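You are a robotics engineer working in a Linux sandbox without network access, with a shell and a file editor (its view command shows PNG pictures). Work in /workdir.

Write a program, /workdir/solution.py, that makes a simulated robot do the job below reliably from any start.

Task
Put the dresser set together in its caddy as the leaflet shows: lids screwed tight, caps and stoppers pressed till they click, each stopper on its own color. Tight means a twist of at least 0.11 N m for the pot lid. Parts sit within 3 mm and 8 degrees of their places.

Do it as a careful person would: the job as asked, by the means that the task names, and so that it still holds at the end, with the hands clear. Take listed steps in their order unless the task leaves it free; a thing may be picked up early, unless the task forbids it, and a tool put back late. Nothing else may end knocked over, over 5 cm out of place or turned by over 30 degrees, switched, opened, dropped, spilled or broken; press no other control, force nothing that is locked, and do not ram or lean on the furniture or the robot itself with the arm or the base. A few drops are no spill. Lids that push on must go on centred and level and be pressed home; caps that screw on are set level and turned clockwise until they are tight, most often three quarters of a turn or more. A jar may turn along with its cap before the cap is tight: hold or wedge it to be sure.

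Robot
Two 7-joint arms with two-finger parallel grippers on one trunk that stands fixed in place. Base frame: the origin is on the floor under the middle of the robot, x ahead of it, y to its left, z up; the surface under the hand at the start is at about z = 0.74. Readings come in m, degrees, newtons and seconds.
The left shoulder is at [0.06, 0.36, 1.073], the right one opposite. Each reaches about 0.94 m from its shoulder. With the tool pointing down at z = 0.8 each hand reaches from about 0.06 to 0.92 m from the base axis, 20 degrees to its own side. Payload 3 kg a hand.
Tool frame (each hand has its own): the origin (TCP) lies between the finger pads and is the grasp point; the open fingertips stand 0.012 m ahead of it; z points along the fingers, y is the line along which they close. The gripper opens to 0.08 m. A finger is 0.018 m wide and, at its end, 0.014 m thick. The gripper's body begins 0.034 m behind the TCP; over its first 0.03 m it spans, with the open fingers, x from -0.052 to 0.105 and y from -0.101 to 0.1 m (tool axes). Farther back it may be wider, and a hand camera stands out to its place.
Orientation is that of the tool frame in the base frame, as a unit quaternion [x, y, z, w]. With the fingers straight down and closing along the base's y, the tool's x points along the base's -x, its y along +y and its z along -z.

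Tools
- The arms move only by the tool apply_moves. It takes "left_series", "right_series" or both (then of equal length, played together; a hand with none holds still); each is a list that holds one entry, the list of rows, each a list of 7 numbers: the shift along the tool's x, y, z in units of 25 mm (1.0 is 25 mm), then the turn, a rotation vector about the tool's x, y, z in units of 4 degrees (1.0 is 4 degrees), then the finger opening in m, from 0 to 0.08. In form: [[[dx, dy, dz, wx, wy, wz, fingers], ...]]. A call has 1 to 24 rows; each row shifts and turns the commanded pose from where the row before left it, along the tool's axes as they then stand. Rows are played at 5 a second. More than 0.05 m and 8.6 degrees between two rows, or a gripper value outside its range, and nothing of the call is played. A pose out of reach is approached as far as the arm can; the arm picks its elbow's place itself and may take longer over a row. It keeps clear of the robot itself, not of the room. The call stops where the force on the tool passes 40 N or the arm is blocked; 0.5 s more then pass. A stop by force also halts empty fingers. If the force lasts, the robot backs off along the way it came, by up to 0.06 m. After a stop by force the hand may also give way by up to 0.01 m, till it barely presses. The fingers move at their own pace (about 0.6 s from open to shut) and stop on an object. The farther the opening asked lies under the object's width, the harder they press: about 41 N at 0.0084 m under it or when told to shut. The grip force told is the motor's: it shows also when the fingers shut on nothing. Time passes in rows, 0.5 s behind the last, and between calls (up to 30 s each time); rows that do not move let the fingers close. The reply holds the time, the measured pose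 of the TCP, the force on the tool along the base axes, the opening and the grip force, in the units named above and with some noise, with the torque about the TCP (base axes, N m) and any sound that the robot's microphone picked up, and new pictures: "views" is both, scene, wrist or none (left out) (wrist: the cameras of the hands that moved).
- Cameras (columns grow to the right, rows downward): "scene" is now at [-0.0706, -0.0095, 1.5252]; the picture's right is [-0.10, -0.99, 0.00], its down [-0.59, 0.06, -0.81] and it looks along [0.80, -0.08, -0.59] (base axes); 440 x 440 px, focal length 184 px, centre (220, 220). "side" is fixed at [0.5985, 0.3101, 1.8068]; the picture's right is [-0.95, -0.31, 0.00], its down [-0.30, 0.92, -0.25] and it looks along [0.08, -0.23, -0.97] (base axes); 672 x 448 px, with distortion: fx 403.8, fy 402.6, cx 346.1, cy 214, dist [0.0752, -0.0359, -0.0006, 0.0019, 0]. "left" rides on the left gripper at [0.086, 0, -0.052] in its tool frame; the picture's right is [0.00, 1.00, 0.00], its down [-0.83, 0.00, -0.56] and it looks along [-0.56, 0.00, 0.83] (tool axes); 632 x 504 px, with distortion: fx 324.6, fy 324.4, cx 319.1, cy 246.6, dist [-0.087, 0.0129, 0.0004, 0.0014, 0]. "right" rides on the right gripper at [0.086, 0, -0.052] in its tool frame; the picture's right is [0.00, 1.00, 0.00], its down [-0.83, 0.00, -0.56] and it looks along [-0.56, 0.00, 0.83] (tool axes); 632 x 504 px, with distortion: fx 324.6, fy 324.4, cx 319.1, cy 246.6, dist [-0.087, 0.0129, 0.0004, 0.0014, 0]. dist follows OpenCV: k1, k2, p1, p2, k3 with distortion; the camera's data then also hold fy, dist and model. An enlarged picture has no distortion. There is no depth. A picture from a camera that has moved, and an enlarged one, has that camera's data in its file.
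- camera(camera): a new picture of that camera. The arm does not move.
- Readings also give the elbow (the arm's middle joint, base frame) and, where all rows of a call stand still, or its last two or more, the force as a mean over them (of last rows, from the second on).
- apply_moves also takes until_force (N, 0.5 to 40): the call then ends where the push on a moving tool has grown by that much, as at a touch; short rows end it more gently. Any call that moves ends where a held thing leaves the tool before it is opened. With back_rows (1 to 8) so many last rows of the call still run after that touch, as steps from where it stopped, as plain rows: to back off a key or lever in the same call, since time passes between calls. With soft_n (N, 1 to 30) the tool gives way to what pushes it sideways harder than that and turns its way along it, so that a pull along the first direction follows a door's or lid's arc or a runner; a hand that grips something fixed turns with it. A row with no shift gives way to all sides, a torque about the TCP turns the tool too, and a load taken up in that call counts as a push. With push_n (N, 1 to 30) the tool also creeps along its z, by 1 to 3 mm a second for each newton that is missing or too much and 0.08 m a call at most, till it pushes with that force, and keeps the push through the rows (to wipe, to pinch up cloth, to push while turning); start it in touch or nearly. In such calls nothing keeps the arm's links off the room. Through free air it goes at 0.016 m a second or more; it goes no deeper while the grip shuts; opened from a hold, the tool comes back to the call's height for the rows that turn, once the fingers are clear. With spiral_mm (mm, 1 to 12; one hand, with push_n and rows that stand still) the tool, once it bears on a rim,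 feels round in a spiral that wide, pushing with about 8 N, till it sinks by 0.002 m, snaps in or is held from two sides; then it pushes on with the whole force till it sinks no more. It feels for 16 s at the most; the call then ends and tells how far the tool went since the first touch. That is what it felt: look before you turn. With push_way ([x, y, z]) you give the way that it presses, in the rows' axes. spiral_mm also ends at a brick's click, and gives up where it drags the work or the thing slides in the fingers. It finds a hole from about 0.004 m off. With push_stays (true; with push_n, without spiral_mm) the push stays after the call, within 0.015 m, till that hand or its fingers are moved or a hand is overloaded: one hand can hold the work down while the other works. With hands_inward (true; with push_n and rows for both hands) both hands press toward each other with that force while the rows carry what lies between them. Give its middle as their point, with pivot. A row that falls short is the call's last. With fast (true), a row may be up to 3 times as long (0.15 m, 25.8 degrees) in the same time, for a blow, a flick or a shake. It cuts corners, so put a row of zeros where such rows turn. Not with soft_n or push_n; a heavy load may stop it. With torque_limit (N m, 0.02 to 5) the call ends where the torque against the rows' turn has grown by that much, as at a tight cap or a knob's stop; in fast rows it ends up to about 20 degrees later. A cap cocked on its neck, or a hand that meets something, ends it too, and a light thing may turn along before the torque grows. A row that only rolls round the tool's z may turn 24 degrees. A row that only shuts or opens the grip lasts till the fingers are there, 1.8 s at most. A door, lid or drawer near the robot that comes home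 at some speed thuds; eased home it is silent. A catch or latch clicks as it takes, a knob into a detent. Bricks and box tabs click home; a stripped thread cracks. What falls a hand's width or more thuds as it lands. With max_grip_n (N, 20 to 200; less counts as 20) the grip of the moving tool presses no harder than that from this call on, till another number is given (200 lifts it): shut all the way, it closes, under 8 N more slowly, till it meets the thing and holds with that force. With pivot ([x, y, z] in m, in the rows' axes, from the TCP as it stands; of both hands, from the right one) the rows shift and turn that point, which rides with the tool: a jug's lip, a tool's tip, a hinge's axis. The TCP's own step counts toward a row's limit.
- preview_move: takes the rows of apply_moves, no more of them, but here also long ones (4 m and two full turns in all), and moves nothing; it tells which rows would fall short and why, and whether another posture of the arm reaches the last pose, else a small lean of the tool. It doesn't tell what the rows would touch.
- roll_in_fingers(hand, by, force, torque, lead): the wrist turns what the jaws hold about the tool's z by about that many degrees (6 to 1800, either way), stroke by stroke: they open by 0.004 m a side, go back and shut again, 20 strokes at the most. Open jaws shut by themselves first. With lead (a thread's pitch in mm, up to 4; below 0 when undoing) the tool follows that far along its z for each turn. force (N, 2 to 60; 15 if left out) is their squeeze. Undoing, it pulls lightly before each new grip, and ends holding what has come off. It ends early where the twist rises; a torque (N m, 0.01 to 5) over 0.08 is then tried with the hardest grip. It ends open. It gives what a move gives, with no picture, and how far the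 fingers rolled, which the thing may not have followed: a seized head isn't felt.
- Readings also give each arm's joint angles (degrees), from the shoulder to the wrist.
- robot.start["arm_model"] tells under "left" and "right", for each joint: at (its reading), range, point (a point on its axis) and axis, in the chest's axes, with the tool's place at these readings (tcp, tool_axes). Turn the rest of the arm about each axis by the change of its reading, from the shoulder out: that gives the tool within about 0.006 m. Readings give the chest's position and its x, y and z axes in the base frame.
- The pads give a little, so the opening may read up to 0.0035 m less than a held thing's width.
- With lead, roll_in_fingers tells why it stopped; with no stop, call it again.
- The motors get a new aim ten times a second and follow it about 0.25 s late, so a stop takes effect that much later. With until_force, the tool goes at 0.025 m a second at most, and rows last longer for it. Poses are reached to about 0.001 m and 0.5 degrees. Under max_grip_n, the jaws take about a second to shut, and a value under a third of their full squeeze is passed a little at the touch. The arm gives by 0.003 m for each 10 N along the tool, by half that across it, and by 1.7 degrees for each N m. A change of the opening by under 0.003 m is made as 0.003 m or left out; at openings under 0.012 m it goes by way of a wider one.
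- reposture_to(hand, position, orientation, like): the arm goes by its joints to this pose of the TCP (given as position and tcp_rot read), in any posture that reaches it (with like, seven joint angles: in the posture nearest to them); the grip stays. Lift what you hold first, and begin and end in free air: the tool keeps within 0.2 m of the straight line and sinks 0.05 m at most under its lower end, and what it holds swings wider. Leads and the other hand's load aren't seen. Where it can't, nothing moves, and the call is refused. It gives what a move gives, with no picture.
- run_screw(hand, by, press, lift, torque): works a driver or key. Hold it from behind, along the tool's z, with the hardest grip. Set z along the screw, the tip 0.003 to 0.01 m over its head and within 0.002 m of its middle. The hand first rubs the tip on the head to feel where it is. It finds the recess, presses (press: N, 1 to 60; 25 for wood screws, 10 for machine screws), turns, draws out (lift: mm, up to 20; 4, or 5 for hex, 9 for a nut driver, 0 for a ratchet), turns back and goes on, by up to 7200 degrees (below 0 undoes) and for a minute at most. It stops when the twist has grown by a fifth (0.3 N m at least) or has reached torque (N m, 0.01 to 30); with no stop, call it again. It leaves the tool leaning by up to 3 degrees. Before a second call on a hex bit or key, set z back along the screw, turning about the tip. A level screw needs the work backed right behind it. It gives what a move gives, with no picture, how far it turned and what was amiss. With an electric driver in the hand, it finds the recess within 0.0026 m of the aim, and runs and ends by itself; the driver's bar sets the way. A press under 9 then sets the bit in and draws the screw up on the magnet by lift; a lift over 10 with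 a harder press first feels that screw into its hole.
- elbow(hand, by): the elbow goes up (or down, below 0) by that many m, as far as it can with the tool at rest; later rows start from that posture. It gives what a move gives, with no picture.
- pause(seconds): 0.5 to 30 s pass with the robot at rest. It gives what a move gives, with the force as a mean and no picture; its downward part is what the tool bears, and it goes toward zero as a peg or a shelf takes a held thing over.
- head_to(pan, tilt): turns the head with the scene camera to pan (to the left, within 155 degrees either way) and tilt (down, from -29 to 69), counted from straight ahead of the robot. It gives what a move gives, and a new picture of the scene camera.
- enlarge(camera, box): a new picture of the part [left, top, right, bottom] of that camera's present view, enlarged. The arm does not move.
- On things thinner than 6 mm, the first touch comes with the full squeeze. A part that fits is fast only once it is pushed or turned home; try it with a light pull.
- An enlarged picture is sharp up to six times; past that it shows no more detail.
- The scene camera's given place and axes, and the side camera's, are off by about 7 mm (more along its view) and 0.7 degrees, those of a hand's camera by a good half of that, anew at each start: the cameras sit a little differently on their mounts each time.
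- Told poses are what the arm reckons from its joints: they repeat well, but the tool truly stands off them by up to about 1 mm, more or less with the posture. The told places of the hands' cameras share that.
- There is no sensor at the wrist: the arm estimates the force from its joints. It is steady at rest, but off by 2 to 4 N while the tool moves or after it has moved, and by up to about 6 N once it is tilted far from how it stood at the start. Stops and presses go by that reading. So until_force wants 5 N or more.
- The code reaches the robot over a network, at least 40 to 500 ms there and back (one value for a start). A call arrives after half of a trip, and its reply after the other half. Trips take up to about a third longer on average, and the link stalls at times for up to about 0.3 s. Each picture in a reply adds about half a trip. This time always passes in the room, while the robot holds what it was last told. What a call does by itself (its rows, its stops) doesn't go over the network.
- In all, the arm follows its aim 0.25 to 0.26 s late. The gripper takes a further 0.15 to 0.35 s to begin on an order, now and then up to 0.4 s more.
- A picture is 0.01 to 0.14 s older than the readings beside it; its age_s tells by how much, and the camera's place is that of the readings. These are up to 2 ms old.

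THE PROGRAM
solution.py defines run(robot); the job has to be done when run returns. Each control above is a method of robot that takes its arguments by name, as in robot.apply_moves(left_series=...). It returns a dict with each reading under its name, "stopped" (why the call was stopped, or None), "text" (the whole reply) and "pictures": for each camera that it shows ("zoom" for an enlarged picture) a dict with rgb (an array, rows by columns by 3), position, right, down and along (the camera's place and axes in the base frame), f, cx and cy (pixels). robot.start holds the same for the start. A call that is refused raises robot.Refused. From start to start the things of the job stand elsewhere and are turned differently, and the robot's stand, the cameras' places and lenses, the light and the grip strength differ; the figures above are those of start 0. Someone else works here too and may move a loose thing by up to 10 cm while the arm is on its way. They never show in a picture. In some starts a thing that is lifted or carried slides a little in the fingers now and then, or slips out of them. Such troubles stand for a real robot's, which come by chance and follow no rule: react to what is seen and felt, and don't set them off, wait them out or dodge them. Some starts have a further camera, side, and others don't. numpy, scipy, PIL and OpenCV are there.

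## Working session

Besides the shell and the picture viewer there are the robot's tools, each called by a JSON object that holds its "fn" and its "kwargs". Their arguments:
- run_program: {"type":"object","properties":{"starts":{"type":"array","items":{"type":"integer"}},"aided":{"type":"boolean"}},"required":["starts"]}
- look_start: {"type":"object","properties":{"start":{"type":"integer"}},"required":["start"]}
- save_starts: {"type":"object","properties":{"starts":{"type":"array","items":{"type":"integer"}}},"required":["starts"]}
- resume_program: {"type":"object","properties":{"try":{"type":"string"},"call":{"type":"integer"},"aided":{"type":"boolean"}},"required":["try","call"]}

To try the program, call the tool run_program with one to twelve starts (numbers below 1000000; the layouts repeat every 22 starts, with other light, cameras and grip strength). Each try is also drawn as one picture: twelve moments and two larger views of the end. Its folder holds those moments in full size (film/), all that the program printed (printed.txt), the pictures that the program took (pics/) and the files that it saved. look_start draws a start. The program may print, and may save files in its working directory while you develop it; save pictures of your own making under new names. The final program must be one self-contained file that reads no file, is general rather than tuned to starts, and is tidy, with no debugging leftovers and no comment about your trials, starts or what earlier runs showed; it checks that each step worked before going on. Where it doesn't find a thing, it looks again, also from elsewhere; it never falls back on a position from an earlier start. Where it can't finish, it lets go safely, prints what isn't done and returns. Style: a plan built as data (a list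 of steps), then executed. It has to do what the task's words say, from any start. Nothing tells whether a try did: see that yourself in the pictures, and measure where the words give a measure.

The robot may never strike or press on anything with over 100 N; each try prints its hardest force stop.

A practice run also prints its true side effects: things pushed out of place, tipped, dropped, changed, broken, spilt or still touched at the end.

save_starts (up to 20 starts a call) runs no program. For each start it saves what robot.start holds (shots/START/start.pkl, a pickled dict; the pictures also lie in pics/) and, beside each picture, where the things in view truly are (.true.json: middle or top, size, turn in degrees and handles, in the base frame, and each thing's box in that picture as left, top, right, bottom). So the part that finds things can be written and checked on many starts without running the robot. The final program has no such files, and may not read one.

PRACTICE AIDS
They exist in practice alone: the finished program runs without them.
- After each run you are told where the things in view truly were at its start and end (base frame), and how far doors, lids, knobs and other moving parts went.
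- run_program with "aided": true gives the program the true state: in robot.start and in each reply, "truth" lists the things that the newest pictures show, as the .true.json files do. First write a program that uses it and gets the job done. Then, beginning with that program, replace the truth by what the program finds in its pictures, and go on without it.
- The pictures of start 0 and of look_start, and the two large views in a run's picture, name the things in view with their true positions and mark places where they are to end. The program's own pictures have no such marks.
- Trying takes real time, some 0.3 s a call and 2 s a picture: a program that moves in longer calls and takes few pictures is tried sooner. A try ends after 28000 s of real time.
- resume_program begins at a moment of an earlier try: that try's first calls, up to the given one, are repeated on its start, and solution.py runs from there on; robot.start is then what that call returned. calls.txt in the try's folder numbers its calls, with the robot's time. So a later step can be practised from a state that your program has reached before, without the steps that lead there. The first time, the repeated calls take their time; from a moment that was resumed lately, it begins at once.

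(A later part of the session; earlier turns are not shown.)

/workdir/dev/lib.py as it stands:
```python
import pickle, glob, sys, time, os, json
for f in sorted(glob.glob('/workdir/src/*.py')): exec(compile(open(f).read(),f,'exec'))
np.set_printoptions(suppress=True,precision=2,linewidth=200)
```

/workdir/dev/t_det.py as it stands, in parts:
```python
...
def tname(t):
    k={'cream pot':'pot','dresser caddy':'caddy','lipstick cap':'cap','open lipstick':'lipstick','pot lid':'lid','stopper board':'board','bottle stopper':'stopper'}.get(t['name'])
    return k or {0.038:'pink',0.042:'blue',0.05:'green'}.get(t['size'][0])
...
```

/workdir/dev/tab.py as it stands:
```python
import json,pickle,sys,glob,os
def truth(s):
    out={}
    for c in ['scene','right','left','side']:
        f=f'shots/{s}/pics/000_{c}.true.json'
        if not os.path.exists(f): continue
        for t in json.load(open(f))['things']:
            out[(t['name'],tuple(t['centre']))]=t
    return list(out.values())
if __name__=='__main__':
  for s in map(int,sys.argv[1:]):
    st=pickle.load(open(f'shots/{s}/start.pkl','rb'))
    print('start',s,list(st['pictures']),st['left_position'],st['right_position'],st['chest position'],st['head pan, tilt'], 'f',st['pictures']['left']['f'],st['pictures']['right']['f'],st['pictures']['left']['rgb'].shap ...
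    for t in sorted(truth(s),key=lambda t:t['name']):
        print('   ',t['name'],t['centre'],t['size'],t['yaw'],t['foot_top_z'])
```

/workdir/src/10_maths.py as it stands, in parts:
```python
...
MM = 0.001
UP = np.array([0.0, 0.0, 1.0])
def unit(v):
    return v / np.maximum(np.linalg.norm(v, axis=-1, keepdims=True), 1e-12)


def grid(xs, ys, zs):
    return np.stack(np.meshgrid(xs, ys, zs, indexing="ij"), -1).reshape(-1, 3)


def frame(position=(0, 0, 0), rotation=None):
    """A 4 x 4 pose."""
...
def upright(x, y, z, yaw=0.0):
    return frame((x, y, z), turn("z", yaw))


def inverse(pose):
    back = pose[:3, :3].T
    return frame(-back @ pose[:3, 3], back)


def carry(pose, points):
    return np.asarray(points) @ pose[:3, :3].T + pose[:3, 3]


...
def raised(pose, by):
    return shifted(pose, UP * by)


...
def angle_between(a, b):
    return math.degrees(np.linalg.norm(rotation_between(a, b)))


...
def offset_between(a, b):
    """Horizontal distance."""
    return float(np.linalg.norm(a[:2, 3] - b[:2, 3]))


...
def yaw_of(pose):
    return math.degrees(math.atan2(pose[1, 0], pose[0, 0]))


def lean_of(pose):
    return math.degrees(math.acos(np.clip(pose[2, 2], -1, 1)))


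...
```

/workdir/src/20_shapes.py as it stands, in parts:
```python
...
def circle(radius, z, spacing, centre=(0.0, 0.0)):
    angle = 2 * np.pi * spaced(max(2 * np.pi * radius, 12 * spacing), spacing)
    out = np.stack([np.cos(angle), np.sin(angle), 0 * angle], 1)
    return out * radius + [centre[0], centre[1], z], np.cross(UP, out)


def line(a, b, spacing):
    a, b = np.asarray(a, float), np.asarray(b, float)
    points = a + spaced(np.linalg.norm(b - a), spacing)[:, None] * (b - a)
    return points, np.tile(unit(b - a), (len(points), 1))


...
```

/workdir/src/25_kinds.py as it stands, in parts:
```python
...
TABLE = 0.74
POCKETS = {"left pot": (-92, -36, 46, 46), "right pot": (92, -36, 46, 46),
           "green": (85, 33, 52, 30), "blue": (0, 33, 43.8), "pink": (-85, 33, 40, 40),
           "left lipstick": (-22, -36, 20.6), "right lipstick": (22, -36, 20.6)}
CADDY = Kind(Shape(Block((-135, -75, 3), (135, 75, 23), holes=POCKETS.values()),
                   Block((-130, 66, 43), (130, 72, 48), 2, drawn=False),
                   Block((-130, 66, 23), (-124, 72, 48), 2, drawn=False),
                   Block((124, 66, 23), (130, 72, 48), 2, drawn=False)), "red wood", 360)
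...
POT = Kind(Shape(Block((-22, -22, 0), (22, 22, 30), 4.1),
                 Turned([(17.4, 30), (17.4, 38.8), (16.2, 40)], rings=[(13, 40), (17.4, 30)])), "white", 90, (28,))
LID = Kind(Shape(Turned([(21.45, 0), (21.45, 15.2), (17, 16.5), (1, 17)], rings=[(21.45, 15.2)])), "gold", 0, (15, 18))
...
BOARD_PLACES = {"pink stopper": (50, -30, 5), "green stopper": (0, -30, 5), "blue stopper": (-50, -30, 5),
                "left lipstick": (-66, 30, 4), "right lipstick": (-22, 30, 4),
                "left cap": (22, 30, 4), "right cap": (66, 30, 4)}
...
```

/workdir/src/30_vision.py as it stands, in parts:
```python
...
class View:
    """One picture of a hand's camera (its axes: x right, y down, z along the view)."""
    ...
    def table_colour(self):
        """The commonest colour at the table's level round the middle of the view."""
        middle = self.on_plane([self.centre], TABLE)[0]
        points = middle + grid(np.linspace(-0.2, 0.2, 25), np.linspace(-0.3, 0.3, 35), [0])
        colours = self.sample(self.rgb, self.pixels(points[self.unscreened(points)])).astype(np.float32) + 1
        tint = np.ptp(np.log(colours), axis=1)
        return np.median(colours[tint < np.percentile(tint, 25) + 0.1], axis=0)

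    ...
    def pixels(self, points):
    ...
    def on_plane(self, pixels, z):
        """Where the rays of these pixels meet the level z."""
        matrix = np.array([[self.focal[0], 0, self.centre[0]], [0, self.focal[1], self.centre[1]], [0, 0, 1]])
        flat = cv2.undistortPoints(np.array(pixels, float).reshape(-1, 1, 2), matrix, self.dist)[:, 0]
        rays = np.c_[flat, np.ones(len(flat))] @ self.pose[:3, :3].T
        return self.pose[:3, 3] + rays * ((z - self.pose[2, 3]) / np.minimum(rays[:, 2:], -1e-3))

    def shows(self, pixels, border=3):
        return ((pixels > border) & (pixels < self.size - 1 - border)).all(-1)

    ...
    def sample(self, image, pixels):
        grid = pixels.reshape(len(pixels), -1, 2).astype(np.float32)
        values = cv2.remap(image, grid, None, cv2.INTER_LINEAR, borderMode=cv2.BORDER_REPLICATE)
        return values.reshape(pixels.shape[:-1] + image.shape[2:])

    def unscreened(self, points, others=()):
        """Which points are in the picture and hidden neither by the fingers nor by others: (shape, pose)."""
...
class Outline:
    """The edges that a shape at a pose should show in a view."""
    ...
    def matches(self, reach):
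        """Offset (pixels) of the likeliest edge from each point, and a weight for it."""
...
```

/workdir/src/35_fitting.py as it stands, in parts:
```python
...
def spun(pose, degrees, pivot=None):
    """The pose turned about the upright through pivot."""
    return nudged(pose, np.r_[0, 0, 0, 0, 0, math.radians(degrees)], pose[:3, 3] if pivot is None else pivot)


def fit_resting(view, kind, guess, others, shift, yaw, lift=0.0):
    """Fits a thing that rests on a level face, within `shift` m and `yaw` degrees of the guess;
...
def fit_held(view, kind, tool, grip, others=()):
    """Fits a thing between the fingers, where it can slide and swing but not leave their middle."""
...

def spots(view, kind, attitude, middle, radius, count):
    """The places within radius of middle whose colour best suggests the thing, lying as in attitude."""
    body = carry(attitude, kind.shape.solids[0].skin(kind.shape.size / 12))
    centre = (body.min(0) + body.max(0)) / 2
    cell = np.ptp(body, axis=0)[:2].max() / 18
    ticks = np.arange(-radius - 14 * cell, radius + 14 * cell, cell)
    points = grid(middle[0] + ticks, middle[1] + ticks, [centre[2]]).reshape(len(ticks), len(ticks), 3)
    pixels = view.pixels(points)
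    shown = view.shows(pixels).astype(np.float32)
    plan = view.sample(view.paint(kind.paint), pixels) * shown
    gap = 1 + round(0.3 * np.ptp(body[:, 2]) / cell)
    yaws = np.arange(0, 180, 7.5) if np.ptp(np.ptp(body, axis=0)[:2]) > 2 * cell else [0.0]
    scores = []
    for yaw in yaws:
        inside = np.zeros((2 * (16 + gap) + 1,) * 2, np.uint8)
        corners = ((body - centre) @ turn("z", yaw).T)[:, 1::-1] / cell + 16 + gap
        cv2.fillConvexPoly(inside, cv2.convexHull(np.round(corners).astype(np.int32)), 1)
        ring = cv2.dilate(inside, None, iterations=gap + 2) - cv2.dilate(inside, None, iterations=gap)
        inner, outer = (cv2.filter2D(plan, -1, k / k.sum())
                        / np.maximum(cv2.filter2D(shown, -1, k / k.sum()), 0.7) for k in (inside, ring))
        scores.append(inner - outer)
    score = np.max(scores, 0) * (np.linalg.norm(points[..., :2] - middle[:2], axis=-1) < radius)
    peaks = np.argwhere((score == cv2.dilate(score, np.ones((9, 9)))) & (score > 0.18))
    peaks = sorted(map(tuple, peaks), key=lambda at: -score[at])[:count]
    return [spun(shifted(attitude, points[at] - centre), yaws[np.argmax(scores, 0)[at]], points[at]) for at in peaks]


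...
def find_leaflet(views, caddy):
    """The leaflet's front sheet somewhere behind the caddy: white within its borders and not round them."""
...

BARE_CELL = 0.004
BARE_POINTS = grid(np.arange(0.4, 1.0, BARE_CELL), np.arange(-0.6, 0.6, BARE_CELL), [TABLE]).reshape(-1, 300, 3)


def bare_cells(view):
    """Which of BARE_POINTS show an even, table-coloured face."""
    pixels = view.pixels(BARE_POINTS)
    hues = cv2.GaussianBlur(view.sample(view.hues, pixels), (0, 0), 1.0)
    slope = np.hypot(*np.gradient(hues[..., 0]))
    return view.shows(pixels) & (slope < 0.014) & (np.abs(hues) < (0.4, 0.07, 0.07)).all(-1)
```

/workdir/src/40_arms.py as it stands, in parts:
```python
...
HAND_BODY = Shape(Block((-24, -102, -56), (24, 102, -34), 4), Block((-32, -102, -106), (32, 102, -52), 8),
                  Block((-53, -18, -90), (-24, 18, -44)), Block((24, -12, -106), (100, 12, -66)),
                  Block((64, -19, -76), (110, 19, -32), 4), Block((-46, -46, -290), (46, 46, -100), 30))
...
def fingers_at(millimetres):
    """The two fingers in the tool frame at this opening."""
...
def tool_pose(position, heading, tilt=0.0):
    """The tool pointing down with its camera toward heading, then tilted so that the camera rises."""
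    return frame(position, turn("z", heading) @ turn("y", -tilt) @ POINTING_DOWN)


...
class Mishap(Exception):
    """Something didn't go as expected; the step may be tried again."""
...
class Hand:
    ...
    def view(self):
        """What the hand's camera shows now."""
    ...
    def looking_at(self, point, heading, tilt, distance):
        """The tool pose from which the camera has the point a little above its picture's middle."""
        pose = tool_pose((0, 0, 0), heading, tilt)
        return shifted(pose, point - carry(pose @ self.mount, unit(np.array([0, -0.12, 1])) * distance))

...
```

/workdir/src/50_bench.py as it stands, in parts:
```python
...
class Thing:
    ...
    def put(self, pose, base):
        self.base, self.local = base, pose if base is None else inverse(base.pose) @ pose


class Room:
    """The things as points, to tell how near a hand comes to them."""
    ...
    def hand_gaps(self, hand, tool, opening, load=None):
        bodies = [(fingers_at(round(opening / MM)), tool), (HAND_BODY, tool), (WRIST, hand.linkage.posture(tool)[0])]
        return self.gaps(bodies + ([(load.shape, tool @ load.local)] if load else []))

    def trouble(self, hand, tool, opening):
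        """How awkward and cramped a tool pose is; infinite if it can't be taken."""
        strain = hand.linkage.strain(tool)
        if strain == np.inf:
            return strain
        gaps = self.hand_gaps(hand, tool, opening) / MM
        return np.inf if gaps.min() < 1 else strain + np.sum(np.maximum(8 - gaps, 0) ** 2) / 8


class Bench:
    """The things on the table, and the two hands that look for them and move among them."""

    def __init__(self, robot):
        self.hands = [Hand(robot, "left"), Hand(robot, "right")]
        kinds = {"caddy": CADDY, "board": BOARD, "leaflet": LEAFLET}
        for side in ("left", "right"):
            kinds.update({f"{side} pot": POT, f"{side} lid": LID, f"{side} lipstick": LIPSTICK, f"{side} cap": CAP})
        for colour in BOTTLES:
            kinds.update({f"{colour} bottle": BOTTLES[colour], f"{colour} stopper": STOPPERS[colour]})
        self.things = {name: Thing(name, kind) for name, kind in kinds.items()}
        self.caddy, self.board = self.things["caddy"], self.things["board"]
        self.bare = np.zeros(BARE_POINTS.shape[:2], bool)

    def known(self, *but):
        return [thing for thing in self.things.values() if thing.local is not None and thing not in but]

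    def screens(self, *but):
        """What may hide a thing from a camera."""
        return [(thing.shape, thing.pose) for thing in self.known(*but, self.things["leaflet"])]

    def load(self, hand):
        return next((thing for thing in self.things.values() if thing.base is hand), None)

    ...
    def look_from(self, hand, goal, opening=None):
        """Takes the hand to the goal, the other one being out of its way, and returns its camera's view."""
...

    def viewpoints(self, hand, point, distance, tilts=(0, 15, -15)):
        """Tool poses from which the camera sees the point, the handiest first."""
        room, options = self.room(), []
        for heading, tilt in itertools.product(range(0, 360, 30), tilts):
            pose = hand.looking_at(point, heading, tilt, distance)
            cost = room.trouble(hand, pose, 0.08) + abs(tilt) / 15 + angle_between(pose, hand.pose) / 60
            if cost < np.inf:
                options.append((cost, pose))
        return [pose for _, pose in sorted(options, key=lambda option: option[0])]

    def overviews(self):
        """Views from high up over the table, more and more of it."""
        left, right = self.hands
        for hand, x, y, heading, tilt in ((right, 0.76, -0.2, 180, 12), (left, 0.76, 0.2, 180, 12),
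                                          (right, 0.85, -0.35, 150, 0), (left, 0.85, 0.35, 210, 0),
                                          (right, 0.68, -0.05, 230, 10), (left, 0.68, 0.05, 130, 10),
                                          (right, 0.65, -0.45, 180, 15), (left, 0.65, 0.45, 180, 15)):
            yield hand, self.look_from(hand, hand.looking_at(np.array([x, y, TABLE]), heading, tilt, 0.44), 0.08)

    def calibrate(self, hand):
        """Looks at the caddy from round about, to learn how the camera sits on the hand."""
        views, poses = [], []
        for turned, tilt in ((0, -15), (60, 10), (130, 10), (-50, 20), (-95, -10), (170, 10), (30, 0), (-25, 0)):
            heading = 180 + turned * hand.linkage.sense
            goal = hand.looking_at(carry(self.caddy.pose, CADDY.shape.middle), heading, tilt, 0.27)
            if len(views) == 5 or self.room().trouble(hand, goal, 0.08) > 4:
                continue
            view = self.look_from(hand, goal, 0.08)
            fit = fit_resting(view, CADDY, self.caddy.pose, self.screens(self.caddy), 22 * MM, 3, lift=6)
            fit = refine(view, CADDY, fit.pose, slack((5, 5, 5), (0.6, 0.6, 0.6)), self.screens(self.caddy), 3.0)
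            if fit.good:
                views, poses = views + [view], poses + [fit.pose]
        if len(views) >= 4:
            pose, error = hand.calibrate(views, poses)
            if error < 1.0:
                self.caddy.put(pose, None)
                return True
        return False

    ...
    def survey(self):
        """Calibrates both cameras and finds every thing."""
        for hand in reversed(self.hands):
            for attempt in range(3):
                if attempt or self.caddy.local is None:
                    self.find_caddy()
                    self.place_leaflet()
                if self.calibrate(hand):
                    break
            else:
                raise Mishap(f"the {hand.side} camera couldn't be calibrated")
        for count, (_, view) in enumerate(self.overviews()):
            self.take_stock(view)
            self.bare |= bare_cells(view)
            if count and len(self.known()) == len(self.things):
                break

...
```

View /workdir/view/a.png

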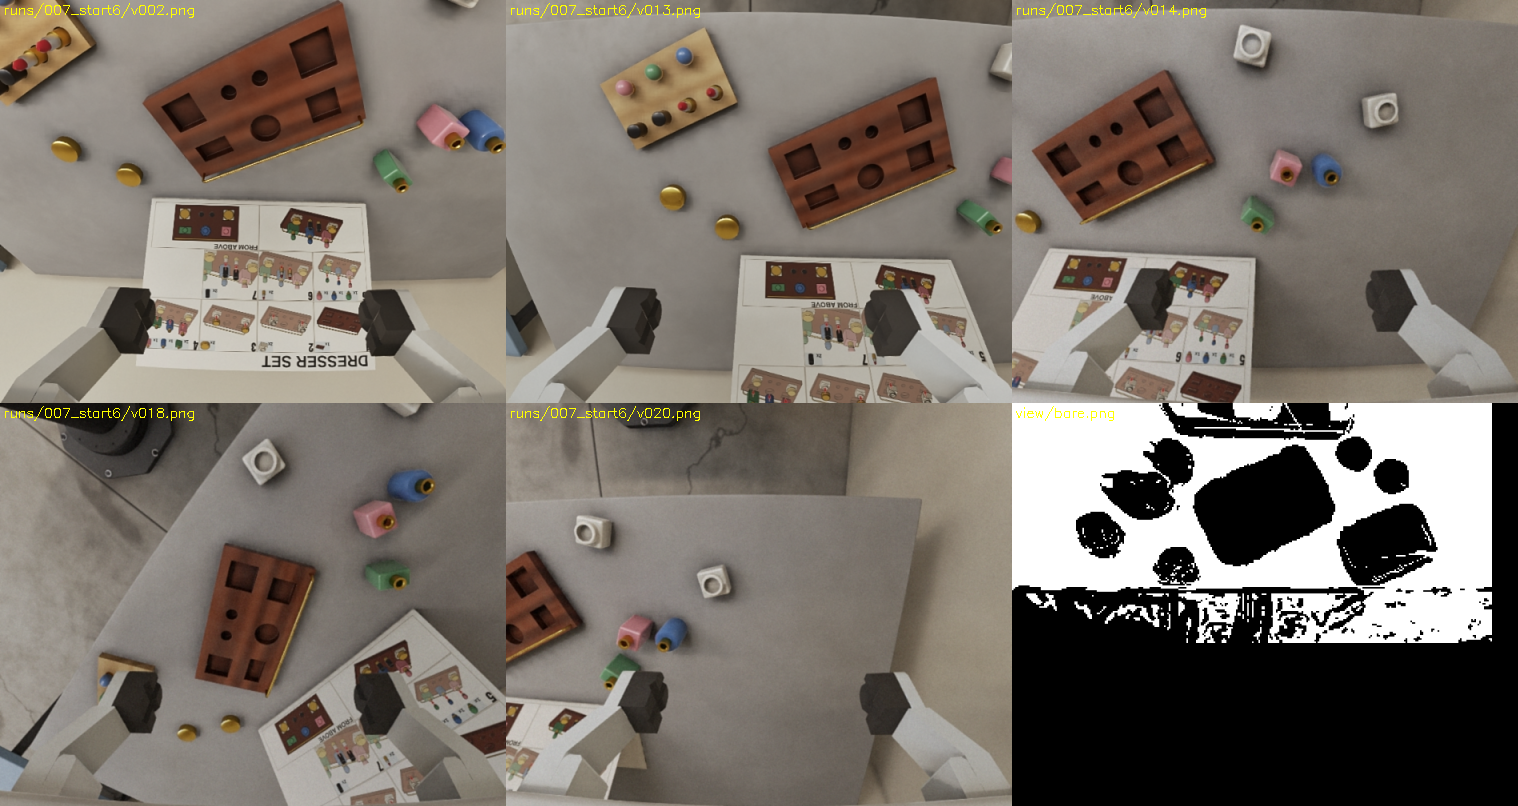

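```bash
cd /workdir && cat >> dev/lib.py <<'E'
def loadview(run,n):
    d=pickle.load(open(f'/workdir/runs/{run}/v{n:03d}.pkl','rb')); pic=dict(d['pic'],rgb=cv2.imread(f'/workdir/runs/{run}/v{n:03d}.png')[:,:,::-1].copy())
    v=View(pic,d['tool'],d['mount'],fingers_at(round(d['opening']/MM)),d['grey']); v.d=d; return v
def desc(p): return f"({p[0,3]*1e3:.1f},{p[1,3]*1e3:.1f},{p[2,3]*1e3:.1f}|{yaw_of(p):.1f},{lean_of(p):.1f})"
def fdesc(f): return f"{desc(f.pose)} seen {f.seen:.2f} edges {f.edges:.2f} paint {f.paint:.2f}"
def overlay(v,items,zoom=4,size=300,others=(),at=None):
    c=v.pixels(carry(items[0][1],items[0][0].middle) if at is None else at); o=c-size/2/zoom
    M=np.array([[zoom,0,-o[0]*zoom],[0,zoom,-o[1]*zoom]]); im=cv2.warpAffine(v.rgb[:,:,::-1],M,(size,size),flags=cv2.INTER_CUBIC)
    for sh,P in items:
        ol=Outline(v,sh,P,others)
        if not len(ol): continue
        off,w=ol.matches(1.8)
        for p,a,b in zip(ol.pixels,off,w):
            q=(p-o)*zoom; cv2.circle(im,(int(round(q[0])),int(round(q[1]))),1,(0,255,0) if abs(a)<1 and b>.1 else (0,0,255),-1)
    return im
def sheet(ims,cols,out='/workdir/view/a.png'):
    ims=ims+[ims[0]*0]*(-len(ims)%cols); cv2.imwrite(out,np.vstack([np.hstack(ims[i:i+cols]) for i in range(0,len(ims),cols)]))
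E
python - <<'E'
exec(open('/workdir/dev/lib.py').read())
ims=[]
for n in (14,18,20):
    v=loadview('007_start6',n); mid=v.on_plane([v.centre],TABLE)[0]
    print(n,v.grey,v.table_colour())
    for g in spots(v,POT,upright(0,0,TABLE),mid,.4,6):
        f=fit_resting(v,POT,g,[],.014,45); print('  ',desc(g),fdesc(f))
    for P in (upright(.583,.182,.74,-104),upright(.666,.375,.74,-76)):
        f=fit_resting(v,POT,P,[],.004,4); print('  true',fdesc(f)); ims.append(overlay(v,[(POT.shape,f.pose)],6,400))
sheet(ims,3)
E
```

```text
14 [131. 125. 120.] [125. 118. 110.]
   (1062.7,38.6,740.0|0.0,0.0) (1050.7,27.9,740.0|-19.7,0.0) seen 0.74 edges 0.44 paint 0.95
   (960.1,153.5,740.0|0.0,0.0) (965.8,158.9,740.0|-1.6,0.0) seen 1.00 edges 0.28 paint 1.00
   (1180.1,148.6,740.0|0.0,0.0) (1165.7,144.8,740.0|12.8,0.0) seen 1.00 edges 0.44 paint 0.93
   (1155.6,151.1,740.0|0.0,0.0) (1165.7,144.8,740.0|12.9,0.0) seen 1.00 edges 0.44 paint 0.93
   (952.7,-51.8,740.0|0.0,0.0) (963.3,-50.2,740.0|-27.5,0.0) seen 0.25 edges 0.80 paint 1.00
   (950.3,-5.4,740.0|0.0,0.0) (962.3,-6.9,740.0|-19.8,0.0) seen 0.22 edges 0.48 paint 1.00
  true (582.9,181.5,740.0|-103.5,0.0) seen 1.00 edges 0.73 paint 0.67
  true (666.6,374.1,740.0|-77.9,0.0) seen 1.00 edges 0.82 paint 0.57
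18 [131. 125. 120.] [127. 121. 116.]
   (952.8,-226.0,740.0|0.0,0.0) (965.2,-232.6,740.0|-35.3,0.0) seen 1.00 edges 0.17 paint 0.96
   (1026.2,-67.1,740.0|0.0,0.0) (1009.6,-68.4,740.0|-22.4,0.0) seen 1.00 edges 0.33 paint 0.93
   (955.3,-6.0,740.0|0.0,0.0) (965.1,-11.7,740.0|-27.9,0.0) seen 0.72 edges 0.33 paint 0.94
   (969.9,157.8,740.0|0.0,0.0) (966.7,160.4,740.0|1.2,0.0) seen 1.00 edges 0.30 paint 0.78
   (1038.4,150.5,740.0|0.0,0.0) (1035.1,163.0,740.0|1.7,0.0) seen 1.00 edges 0.33 paint 0.87
   (962.6,-42.7,740.0|0.0,0.0) (971.9,-55.3,740.0|-24.7,0.0) seen 1.00 edges 0.26 paint 0.93
  true (583.4,181.7,740.0|-104.6,0.0) seen 1.00 edges 0.90 paint 0.53
  true (666.9,374.6,740.0|-75.8,0.0) seen 0.14 edges 1.00 paint 0.51
20 [131. 125. 120.] [131. 124. 117.]
   (668.3,368.7,740.0|0.0,0.0) (666.0,373.6,740.0|13.3,0.0) seen 1.00 edges 0.88 paint 0.55
   (881.0,745.1,740.0|0.0,0.0) (883.8,731.1,740.0|32.1,0.0) seen 0.00 edges 0.00 paint 0.00
   (942.1,131.6,740.0|0.0,0.0) (947.7,145.6,740.0|-12.9,0.0) seen 0.00 edges 0.00 paint 0.00
   (876.1,175.6,740.0|0.0,0.0) (878.9,186.8,740.0|-32.1,0.0) seen 0.00 edges 0.00 paint 0.00
   (934.8,776.9,740.0|0.0,0.0) (937.6,762.9,740.0|19.3,0.0) seen 0.00 edges 0.00 paint 0.00
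   (548.5,241.6,740.0|0.0,0.0) (549.9,242.7,740.0|-11.7,0.0) seen 1.00 edges 0.25 paint 0.50
  true (582.6,180.6,740.0|-103.6,0.0) seen 1.00 edges 0.89 paint 0.48
  true (666.0,373.6,740.0|-76.7,0.0) seen 1.00 edges 0.89 paint 0.55
```

View /workdir/view/a.png

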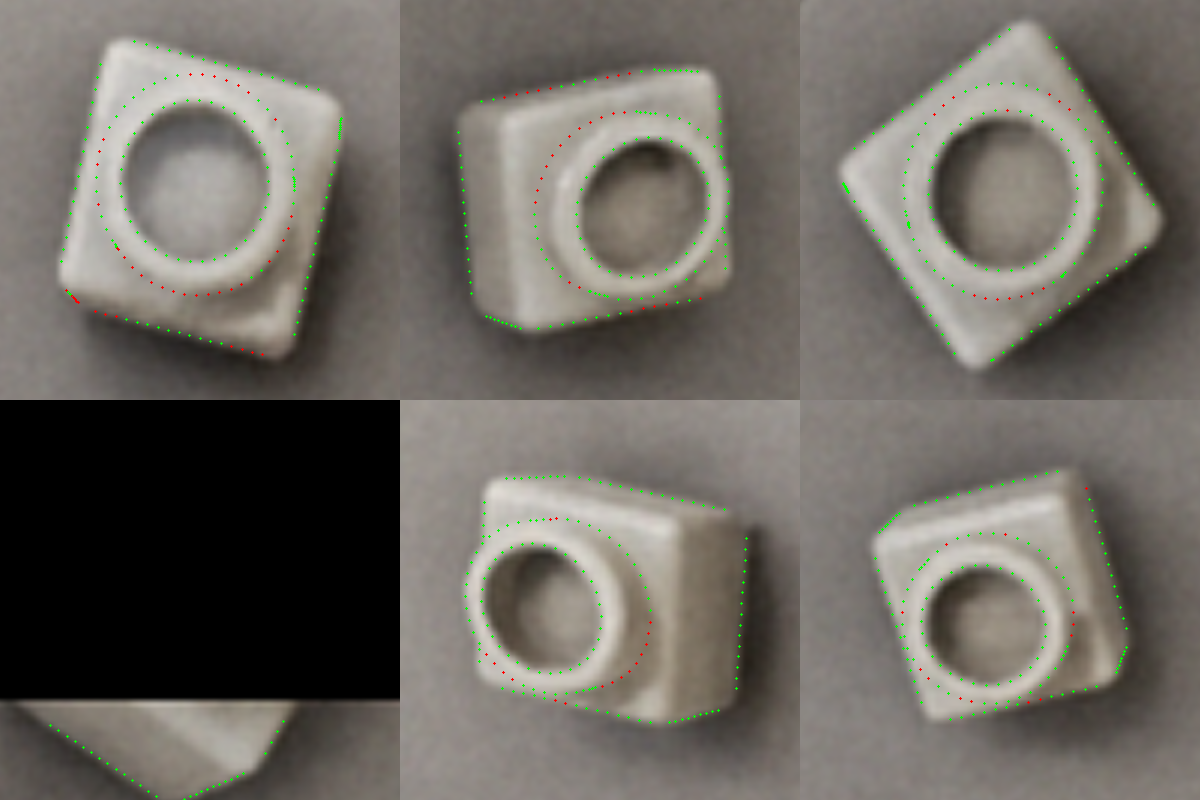

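```bash
cd /workdir && python - <<'E'
s=open('src/25_kinds.py').read()
s=s.replace("rings=[(13, 40), (17.4, 30)]","rings=[(13, 40)]")
open('src/25_kinds.py','w').write(s)

s=open('src/35_fitting.py').read()
s=s.replace("def spots(view, kind, attitude, middle, radius, count):","def spots(view, kind, attitude, middle, radius, others, count):")
s=s.replace('''    peaks = sorted(map(tuple, peaks), key=lambda at: -score[at])[:count]
''','''    peaks = peaks[view.unscreened(points[tuple(peaks.T)], others)]
    peaks = sorted(map(tuple, peaks), key=lambda at: -score[at])[:count]
''')
s=s.replace("spots(view, kind, attitude, middle, radius, count):\n        pivot","spots(view, kind, attitude, middle, radius, others, count):\n        pivot")
a=s.index('BARE_CELL =')
s=s[:a]+'''CELL = 0.004
CELLS = grid(np.arange(100, 250), np.arange(-150, 150), [TABLE / CELL]).reshape(150, 300, 3) * CELL


def bare_table(view, caddy):
    """For each of CELLS, how far round it the view shows even table that reaches up to the caddy."""
    pixels = view.pixels(CELLS)
    hues = cv2.GaussianBlur(view.sample(view.hues, pixels), (0, 0), 1.0)
    even = view.shows(pixels) & (np.hypot(*np.gradient(hues[..., 0])) < 0.018)
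    even &= (np.abs(hues) < (0.5, 0.08, 0.08)).all(-1)
    room = CELL * cv2.distanceTransform(np.pad(even, 1).astype(np.uint8), cv2.DIST_L2, 5)[1:-1, 1:-1]
    patches = cv2.connectedComponents((room > 0.014).astype(np.uint8))[1]
    beside = CADDY.shape.distance(carry(inverse(caddy), CELLS)) < 0.06
    return room * np.isin(patches, patches[beside & (patches > 0)])
'''
open('src/35_fitting.py','w').write(s)

s=open('src/30_vision.py').read()
s=s.replace('''        grid = pixels.reshape(len(pixels), -1, 2).astype(np.float32)
        values = cv2.remap(image, grid, None''','''        where = pixels.reshape(len(pixels), -1, 2).astype(np.float32)
        values = cv2.remap(image, where, None''')
open('src/30_vision.py','w').write(s)

s=open('src/50_bench.py').read()
s=s.replace("self.bare = np.zeros(BARE_POINTS.shape[:2], bool)","self.bare = np.zeros(CELLS.shape[:2])")
s=s.replace("self.bare |= bare_cells(view)","self.bare = np.maximum(self.bare, bare_table(view, self.caddy.pose))")
s=s.replace('''for thing in self.known(*but, self.things["leaflet"])]''','''for thing in self.known(*but)]''')
a=s.index('    def trouble('); b=s.index('class Bench')
s=s[:a]+'''    def crowding(self, hand, tool, opening):
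        """How cramped a tool pose is; infinite if the hand would touch something."""
        gaps = self.hand_gaps(hand, tool, opening) / MM
        return np.inf if gaps.min() < 1 else np.sum(np.maximum(8 - gaps, 0) ** 2) / 8


'''+s[b:]
a=s.index('    def viewpoints('); b=s.index('    def overviews')
s=s[:a]+'''    def viewpoints(self, hand, point, distance, count):
        """Tool poses from which the camera sees the point: the handiest, and others as unlike as can be."""
        room, options = self.room(), []
        inward = unit((hand.linkage.shoulder - point) * [1, 1, 0])
        for heading, tilt, short in itertools.product(range(0, 360, 30), (0, 18, -15), (0, 0.2, 0.4)):
            pose = hand.looking_at(point + inward * short * distance, heading, tilt, distance)
            cost = hand.linkage.strain(pose) + 4 * short + abs(tilt) / 30
            if cost < 4 and room.hand_gaps(hand, pose, 0.08).min() >= Room.FAR:
                options.append((cost, pose))
        chosen = []
        while options and len(chosen) < count:
            def appeal(option):
                cost, pose = option
                unlike = [angle_between(pose, other) + 1.5 * math.degrees(np.linalg.norm(pose[:3, 2] - other[:3, 2]))
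                          for other in chosen]
                return min(unlike, default=-angle_between(pose, hand.pose) / 3) - 15 * cost

            chosen.append(max(options, key=appeal)[1])
        return chosen

'''+s[b:]
a=s.index('        for turned, tilt in'); b=s.index('            view = self.look_from(hand, goal, 0.08)\n            fit = fit_resting(view, CADDY')
s=s[:a]+'''        goals = self.viewpoints(hand, carry(self.caddy.pose, CADDY.shape.middle), 0.27, 5)
        for goal in sorted(goals, key=lambda pose: -hand.linkage.posture(pose)[3]):
'''+s[b:]
s+='''
    def follow(self, view, thing, reach=5 * MM):
        """Measures a resting thing anew near where it was; returns whether it is there."""
        large = thing in (self.caddy, self.board)
        guess = raised(thing.pose, TABLE - thing.pose[2, 3]) if large else thing.pose
        fit = fit_resting(view, thing.kind, guess, self.screens(thing), reach, 1.5 if large else 5, 0.5 * large)
        if fit.good:
            thing.put(fit.pose, thing.base)
        return fit.good

    def confirm(self, view, thing):
        """Measures the thing, and before that what it stands on."""
        if thing.base is not None:
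            self.confirm(view, thing.base)
        if not self.follow(view, thing):
            raise Mishap(f"the {thing.name} isn't where it was")

    def inspect(self, hand, view):
        """Measures how the hand holds its load."""
        load = self.load(hand)
        fit = fit_held(view, load.kind, view.tool, load.local)
        if not fit.good:
            raise Mishap(f"the {load.name} isn't seen between the fingers")
        load.put(fit.pose, hand)
'''
open('src/50_bench.py','w').write(s)
E
cat > src/60_grasps.py <<'E'
# ----------------------------------------------------------- choosing grasps

SPARE_OPENING = 8 * MM
RELAY_COST = 4.0


@dataclass(frozen=True)
class Grasp:
    """tool: the tool's pose in the thing's frame; width: the thing's width between the pads."""
    tool: np.ndarray
    width: float
    cost: float


@dataclass(frozen=True)
class Route:
    """One hand takes a thing with a grasp and brings it to the pose `goal`."""
    cost: float
    hand: Hand = None
    grasp: Grasp = None
    goal: np.ndarray = None


@functools.cache
def grasps(kind):
    """All ways of taking a thing from above with a level closing line."""
    skin, found = np.vstack([solid.skin(2 * MM) for solid in kind.shape.solids]), []
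    for (rank, height), tilt in itertools.product(enumerate(kind.grips), (0, 14, -14, 28, 42)):
        cornered = kind.period and height * MM < kind.shape.solids[0].high[2]
        on_neck = kind.period and not cornered or height > 60
        for heading in range(0, 360, 90 if cornered else 15):
            tool = tool_pose((0, 0, height * MM), heading, tilt)
            points = carry(inverse(tool), skin)
            width = 2 * np.abs(points[(np.abs(points[:, 0]) < 9 * MM) & (points[:, 2] < 11 * MM), 1]).max()
            if HAND_BODY.distance(points).min() > 2 * MM:
                found.append(Grasp(tool, width, (abs(tilt) / 16) ** 1.3 + (3 if on_neck else 0.7 * rank)))
    return found


def likenesses(kind, pose, free=False):
    """The pose in all the turns that look the same, or in any turn if that is free."""
    return [spun(pose, a) for a in range(0, 360, 15 if free or not kind.period else kind.period)]


def best_route(room, hands, options, start, goals):
    """The handiest way to take a thing at the pose `start` and hold it at one of the poses `goals`."""
    memory = {}

    def recall(what, hand, tool, *more):
        key = what, hand, (np.round(tool, 4) + 0.0).tobytes(), more
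        if key not in memory:
            memory[key] = what(hand, tool, *more)
        return memory[key]

    def posture(hand, tool):
        return hand.linkage.strain(tool), hand.linkage.posture(tool)[3]

    candidates = []
    for hand, grasp in itertools.product(hands, options):
        strain, roll = recall(posture, hand, start @ grasp.tool)
        for goal in goals if strain < np.inf else ():
            end_strain, end_roll = recall(posture, hand, goal @ grasp.tool)
            turning = (abs(roll - hand.roll) + abs(end_roll - roll)) / 250
            candidates.append(Route(grasp.cost + strain + end_strain + turning, hand, grasp, goal))
    best = Route(np.inf)
    for route in sorted(candidates, key=lambda each: each.cost):
        if route.cost >= best.cost:
            break
        cost = route.cost + sum(recall(room.crowding, route.hand, pose @ route.grasp.tool,
                                       round(route.grasp.width + SPARE_OPENING, 3)) for pose in (start, route.goal))
        if cost < best.cost:
            best = Route(cost, route.hand, route.grasp, route.goal)
    return best


def free_spots(bench, thing, reaches, count):
    """Places on the bare table for the thing, roomy and near enough to each of reaches: (point, distance)."""
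    radius = np.linalg.norm(thing.shape.high[:2])
    points = CELLS[bench.bare > radius]
    cost = np.maximum(radius + 0.015 - bench.bare[bench.bare > radius], 0) / 0.01
    for other in bench.known(thing):
        gap = other.shape.distance(carry(inverse(other.pose), raised_points(points))) - radius
        cost += np.where(gap < 0.012, np.inf, (np.maximum(0.045 - gap, 0) / 0.015) ** 2)
    for point, distance in reaches:
        cost += np.maximum(np.linalg.norm((points - point)[:, :2], axis=1) - distance, 0) / 0.04
    spots = []
    while len(spots) < count and cost.min(initial=np.inf) < np.inf:
        spots.append(points[cost.argmin()])
        cost[np.linalg.norm(points - spots[-1], axis=1) < 0.05] = np.inf
    return spots


def raised_points(points):
    return points + UP * 0.012


def plan_route(bench, thing, target):
    """The next leg of the thing's way to the target, and whether it is the last: where no hand
    reaches both ends well, the thing is set down on the table between them."""
    room, options, goals = bench.room(thing), grasps(thing.kind), likenesses(thing.kind, target)
    direct = best_route(room, bench.hands, options, thing.pose, goals)
    best, least = direct, direct.cost
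    if direct.cost > RELAY_COST + 2:
        nearest = [min(bench.hands, key=lambda hand: offset_between(frame(hand.linkage.shoulder), pose))
                   for pose in (thing.pose, target)]
        reaches = [(hand.linkage.shoulder, 0.72) for hand in nearest] + [(thing.pose[:3, 3], 0.1)]
        for spot in free_spots(bench, thing, reaches, 5):
            first = best_route(room, bench.hands, options, thing.pose, likenesses(thing.kind, frame(spot), True))
            if first.hand is not None:
                second = best_route(room, bench.hands, options, first.goal, goals)
                cost = first.cost + min(second.cost, 100) + RELAY_COST
                if cost < least:
                    best, least = first, cost
    if best.hand is None:
        raise Mishap(f"no hand can take the {thing.name}")
    return best, best is direct
E
cat > dev/t_plan.py <<'E'
exec(open('/workdir/dev/lib.py').read())
sys.path.insert(0,'dev')
from tab import truth
def tname(t):
    k={'cream pot':'pot','dresser caddy':'caddy','lipstick cap':'cap','open lipstick':'lipstick','pot lid':'lid','stopper board':'board','bottle stopper':'stopper'}.get(t['name'])
    return k or {0.038:'pink bottle',0.042:'blue bottle',0.05:'green bottle'}.get(t['size'][0])
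class R: pass
def make(s):
    r=R(); r.start=pickle.load(open(f'shots/{s}/start.pkl','rb')); b=Bench(r)
    T=truth(s)+(truth(s+22) if s<18 else [])
    P={}
    for t in T: P.setdefault(tname(t),{})[tuple(np.round(t['centre'][:2],2))]=upright(*t['centre'][:2],TABLE,t['yaw'])
    for k,v in P.items():
        L=sorted(v.values(),key=lambda p:-p[1,3])
        if k in b.things: b.things[k].put(L[0],None)
        if k in('pot','lid'):
            b.things['left '+k].put(L[0],None); b.things['right '+k].put(L[-1],None)
    if b.board.local is None:
        L=sorted(P['stopper'].values(),key=lambda p:-p[1,3]); b.board.put(L[0]@frame((.05,.03,0)),None)
    for n,p in BOARD_PLACES.items(): b.things[n].put(b.board.pose@frame(np.multiply(p,MM)),b.board)
    for h in b.hands:
        v=h.view()
        if abs(h.pose[1,3])<.45: b.bare=np.maximum(b.bare,bare_table(v,b.caddy.pose))
    lf=find_leaflet([h.view() for h in b.hands if abs(h.pose[1,3])<.45],b.caddy.pose)
    if lf is not None: b.things['leaflet'].put(lf,None)
    return b
SEQ=[(f'{s} pot','caddy',(*POCKETS[f'{s} pot'][:2],11)) for s in('left','right')]+[(f'{s} lid',f'{s} pot',(0,0,31)) for s in('left','right')]+[(f'{c} bottle','caddy',(*POCKETS[c][:2],11)) for c in('green','blue','pink')]+[(f'{c} stopper',f'{c} bottle',(0,0,60)) for c in('green','blue','pink')]+[(f'{s} lipstick','caddy',(*POCKETS[f'{s} lipstick'][:2],11)) for s in('left','right')]+[(f'{s} cap',f'{s} lipstick',(0,0,28)) for s in('left','right')]
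if __name__=='__main__':
  ims=[]
  for s in map(int,sys.argv[1:]):
    b=make(s); t0=time.time(); out=[]
    im=cv2.cvtColor(np.clip(b.bare*5000,0,200).astype(np.uint8),cv2.COLOR_GRAY2BGR)
    for t in b.known():
        q=carry(t.pose,t.shape.skin); q=q[q[:,2]<.82]; ij=np.round((q[:,:2]-CELLS[0,0,:2])/CELL).astype(int); ij=ij[((ij>=0)&(ij<(150,300))).all(1)]; im[ij[:,0],ij[:,1]]=(0,140,255)
    for n,base,pl in SEQ:
        t=b.things[n]; txt=''
        if t.local is None: out.append(n+' unknown'); continue
        tg=b.things[base].pose@frame(np.multiply(pl,MM))
        for leg in range(4):
            try: r,last=plan_route(b,t,tg)
            except Mishap as e: txt+=' FAIL'; break
            tl=180-lean_of(r.grasp.tool); sp=min(r.hand.linkage.posture(p@r.grasp.tool)[1] for p in(t.pose,r.goal))
            gp=min(b.room(t).hand_gaps(r.hand,p@r.grasp.tool,r.grasp.width+SPARE_OPENING).min() for p in(t.pose,r.goal))
            txt+=f" {r.hand.side[0].upper()}{tl:.0f}{'n' if r.grasp.tool[2,3]>.06 else ''}={r.cost:.0f}"+(f"s{sp*1e3:.0f}" if sp<.015 else '')+(f"g{gp*1e3:.0f}" if gp<.003 else '')
            t.put(r.goal,None); r.hand.roll=r.hand.linkage.posture(r.goal@r.grasp.tool)[3]
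            if last: break
            ij=np.round((r.goal[:2,3]-CELLS[0,0,:2])/CELL).astype(int); cv2.circle(im,(int(ij[1]),int(ij[0])),3,(0,0,255),-1)
        t.put(r.goal if 'FAIL' not in txt else tg,b.things[base]); out.append(n[0]+n.split()[1][:3]+txt)
    print(s,f'{time.time()-t0:.0f}s','|'.join(out)); im=im[::-1,::-1].copy(); cv2.putText(im,str(s),(3,14),0,.5,(0,255,0)); ims.append(im)
  sheet(ims,4,f'view/plan{sys.argv[1]}.png')
E
(python dev/t_plan.py $(seq 0 11) > /tmp/p1.txt 2>&1 &  python dev/t_plan.py $(seq 12 21) > /tmp/p2.txt 2>&1; wait); cat /tmp/p1.txt /tmp/p2.txt
```

```text
0 21s lpot L0=1|rpot L0=2|llid R0=1 L0=1|rlid R14=3|gbot L14=2|bbot L42n=14s5|pbot L14=2|gsto R0=1|bsto R14=3|psto R14=2 L14=1|llip R14=5|rlip R0=4|lcap R0=9g1|rcap R0=8g1
1 18s lpot L14=3|rpot R14=3|llid R14=5|rlid R0=2|gbot L0=0 R14=2|bbot L0=0 R28=4|pbot L28=4|gsto R14=3|bsto R28=5|psto R0=1 L28=3|llip R14=5|rlip R0=5|lcap R0=12s8g1|rcap R0=9g1
2 11s lpot L0=1|rpot L0=5s12|llid R14=3|rlid R0=1|gbot L28=4|bbot L28=5|pbot L14=3|gsto R0=2|bsto R14=3|psto R28=4|llip R0=1|rlip R0=4|lcap R0=6g1|rcap R0=8g1
3 21s lpot L0=2|rpot R0=2|llid R28=14s6|rlid R14=3|gbot L0=0 R14=2|bbot L42=8s12|pbot L28=3|gsto R14=3|bsto R28=5|psto R0=2 L14=2|llip R14=5|rlip R0=5|lcap R0=10s14g1|rcap R0=9g1
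4 22s lpot L0=2|rpot L0=1|llid R28=7|rlid R0=1|gbot L28n=11s8|bbot L42n=11s15|pbot L14=2|gsto R0=2|bsto R0=2|psto R28=4|llip R0=2|rlip R0=4|lcap R0=7g1|rcap R0=8g1
5 16s lpot L0=3|rpot L42=6|llid R14=3|rlid R14=3|gbot L0=0 R14=2|bbot L28=4|pbot L0=0|gsto R14=3|bsto L28=4|psto R0=2 L0=0|llip R0=3|rlip R0=4|lcap R0=8g1|rcap R0=8g1
6 13s lpot L0=2|rpot R0=1|llid R14=3|rlid R0=1|gbot L42n=10|bbot L14=1|pbot L0=0|gsto R14=3|bsto R14=3|psto R14=2|llip R0=2|rlip R0=4|lcap R0=7g1|rcap R0=8g1
7 13s lpot L0=2|rpot R14=4|llid FAIL|rlid R0=1|gbot L0=1 R14=1|bbot L14=1|pbot L0=0|gsto R14=2|bsto R14=3|psto R14=2|llip R0=2|rlip R0=4|lcap R0=6g1|rcap R0=8g1
8 18s lpot L0=2|rpot R0=1|llid R14=5|rlid R14=3|gbot L0=0 R14=2|bbot L14=3|pbot L28n=6|gsto R14=3|bsto R14=4|psto R0=2 L14=1|llip R0=5s14|rlip R0=4|lcap R0=9g1|rcap R0=9g1
9 13s lpot L0=1|rpot L0=1 R0=1|llid R0=1|rlid R0=1|gbot L28n=9 R14=2|bbot L28=3|pbot L14=2|gsto R14=3|bsto R14=4|psto R28=5|llip R0=2|rlip R0=4|lcap R0=7g1|rcap R0=8g1
10 13s lpot L0=2|rpot L0=2|llid R14=5|rlid R14=3|gbot L0=0 R0=0|bbot L14=2|pbot L14=2|gsto R0=1|bsto R14=3|psto R28=6|llip R0=2|rlip R0=4|lcap R0=6g1|rcap R0=8g1
11 13s lpot L0=1|rpot R14=4|llid R0=1|rlid R0=1|gbot L28=4 R14=2|bbot L28=3|pbot L14=1|gsto R14=3|bsto R14=3|psto L28=4|llip R0=2|rlip R0=5|lcap R0=7g1|rcap R0=9g1
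12 19s lpot L0=2|rpot L0=0 R0=1|llid R28=7|rlid R0=1|gbot L42n=18s3 R14=1|bbot L42n=13s12|pbot L14=1|gsto R14=3|bsto R14=3|psto R28=5|llip R0=1|rlip R0=4|lcap R0=6g1|rcap R0=8g1
13 17s lpot L0=3|rpot R0=1|llid R28=6|rlid R0=2|gbot L14=1 R14=1|bbot L28=6|pbot L28=4|gsto R0=2|bsto R14=4|psto R28=7s14|llip R0=3|rlip R0=4|lcap R0=7g1|rcap R0=8g1
14 13s lpot L0=1|rpot R0=2|llid R14=5|rlid R28=10s13|gbot L14=2|bbot L14=1|pbot L14=2|gsto R0=2|bsto R14=3|psto R28=5|llip R0=2|rlip R0=4|lcap R0=7g1|rcap R0=8g1
15 19s lpot L0=1|rpot L0=3|llid R28=8|rlid R0=1|gbot L42n=19s5|bbot L14=2|pbot L14=2|gsto R0=1|bsto R14=4|psto R0=1 L14=1|llip R14=5|rlip R0=4|lcap R0=7g1 L0=1|rcap R0=8g1
16 21s lpot L0=1|rpot R0=2|llid R14=4|rlid R14=3|gbot L28n=7|bbot L28n=11s8|pbot L0=1|gsto R14=2|bsto R14=4|psto R0=1 L0=0|llip R0=3|rlip R0=4|lcap R0=8g1|rcap R0=8g1
17 15s lpot L0=3|rpot L14=5|llid R14=4|rlid R0=2|gbot L0=0 R0=0|bbot L28n=10s11|pbot L28=5|gsto R0=2|bsto R14=3|psto R28=5|llip R0=2|rlip R0=5|lcap R0=7g1|rcap R0=9g1
18 13s lpot L0=1|rpot L0=0 R0=1|llid R14=4|rlid R0=1|gbot L0=0 R14=1|bbot L28=3|pbot L14=3|gsto R0=2|bsto R14=3|psto R14=2|llip R0=1|rlip R0=4|lcap R0=6g1|rcap R0=8g1
19 14s lpot L0=1|rpot L0=0 R0=1|llid R0=1|rlid R0=1|gbot L28=4 R14=1|bbot L28=2|pbot L14=3|gsto R14=3|bsto R14=3|psto R14=2|llip R0=2|rlip R0=4|lcap R0=6g1|rcap R0=8g1
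20 12s lpot L0=2|rpot R0=1|llid R14=5|rlid R14=3|gbot L0=0 R14=2|bbot L14=3|pbot L0=0|gsto R14=2|bsto R14=3|psto R14=4|llip R0=2|rlip R0=4|lcap R0=6g1|rcap R0=8g1
21 15s lpot L0=2|rpot L14=5|llid R14=4|rlid R28=10s12|gbot L0=0 R14=1|bbot L14=1|pbot L14=2|gsto R0=2|bsto R14=3|psto R28=5|llip R0=1|rlip R0=4|lcap R0=6g1|rcap R0=8g1
```

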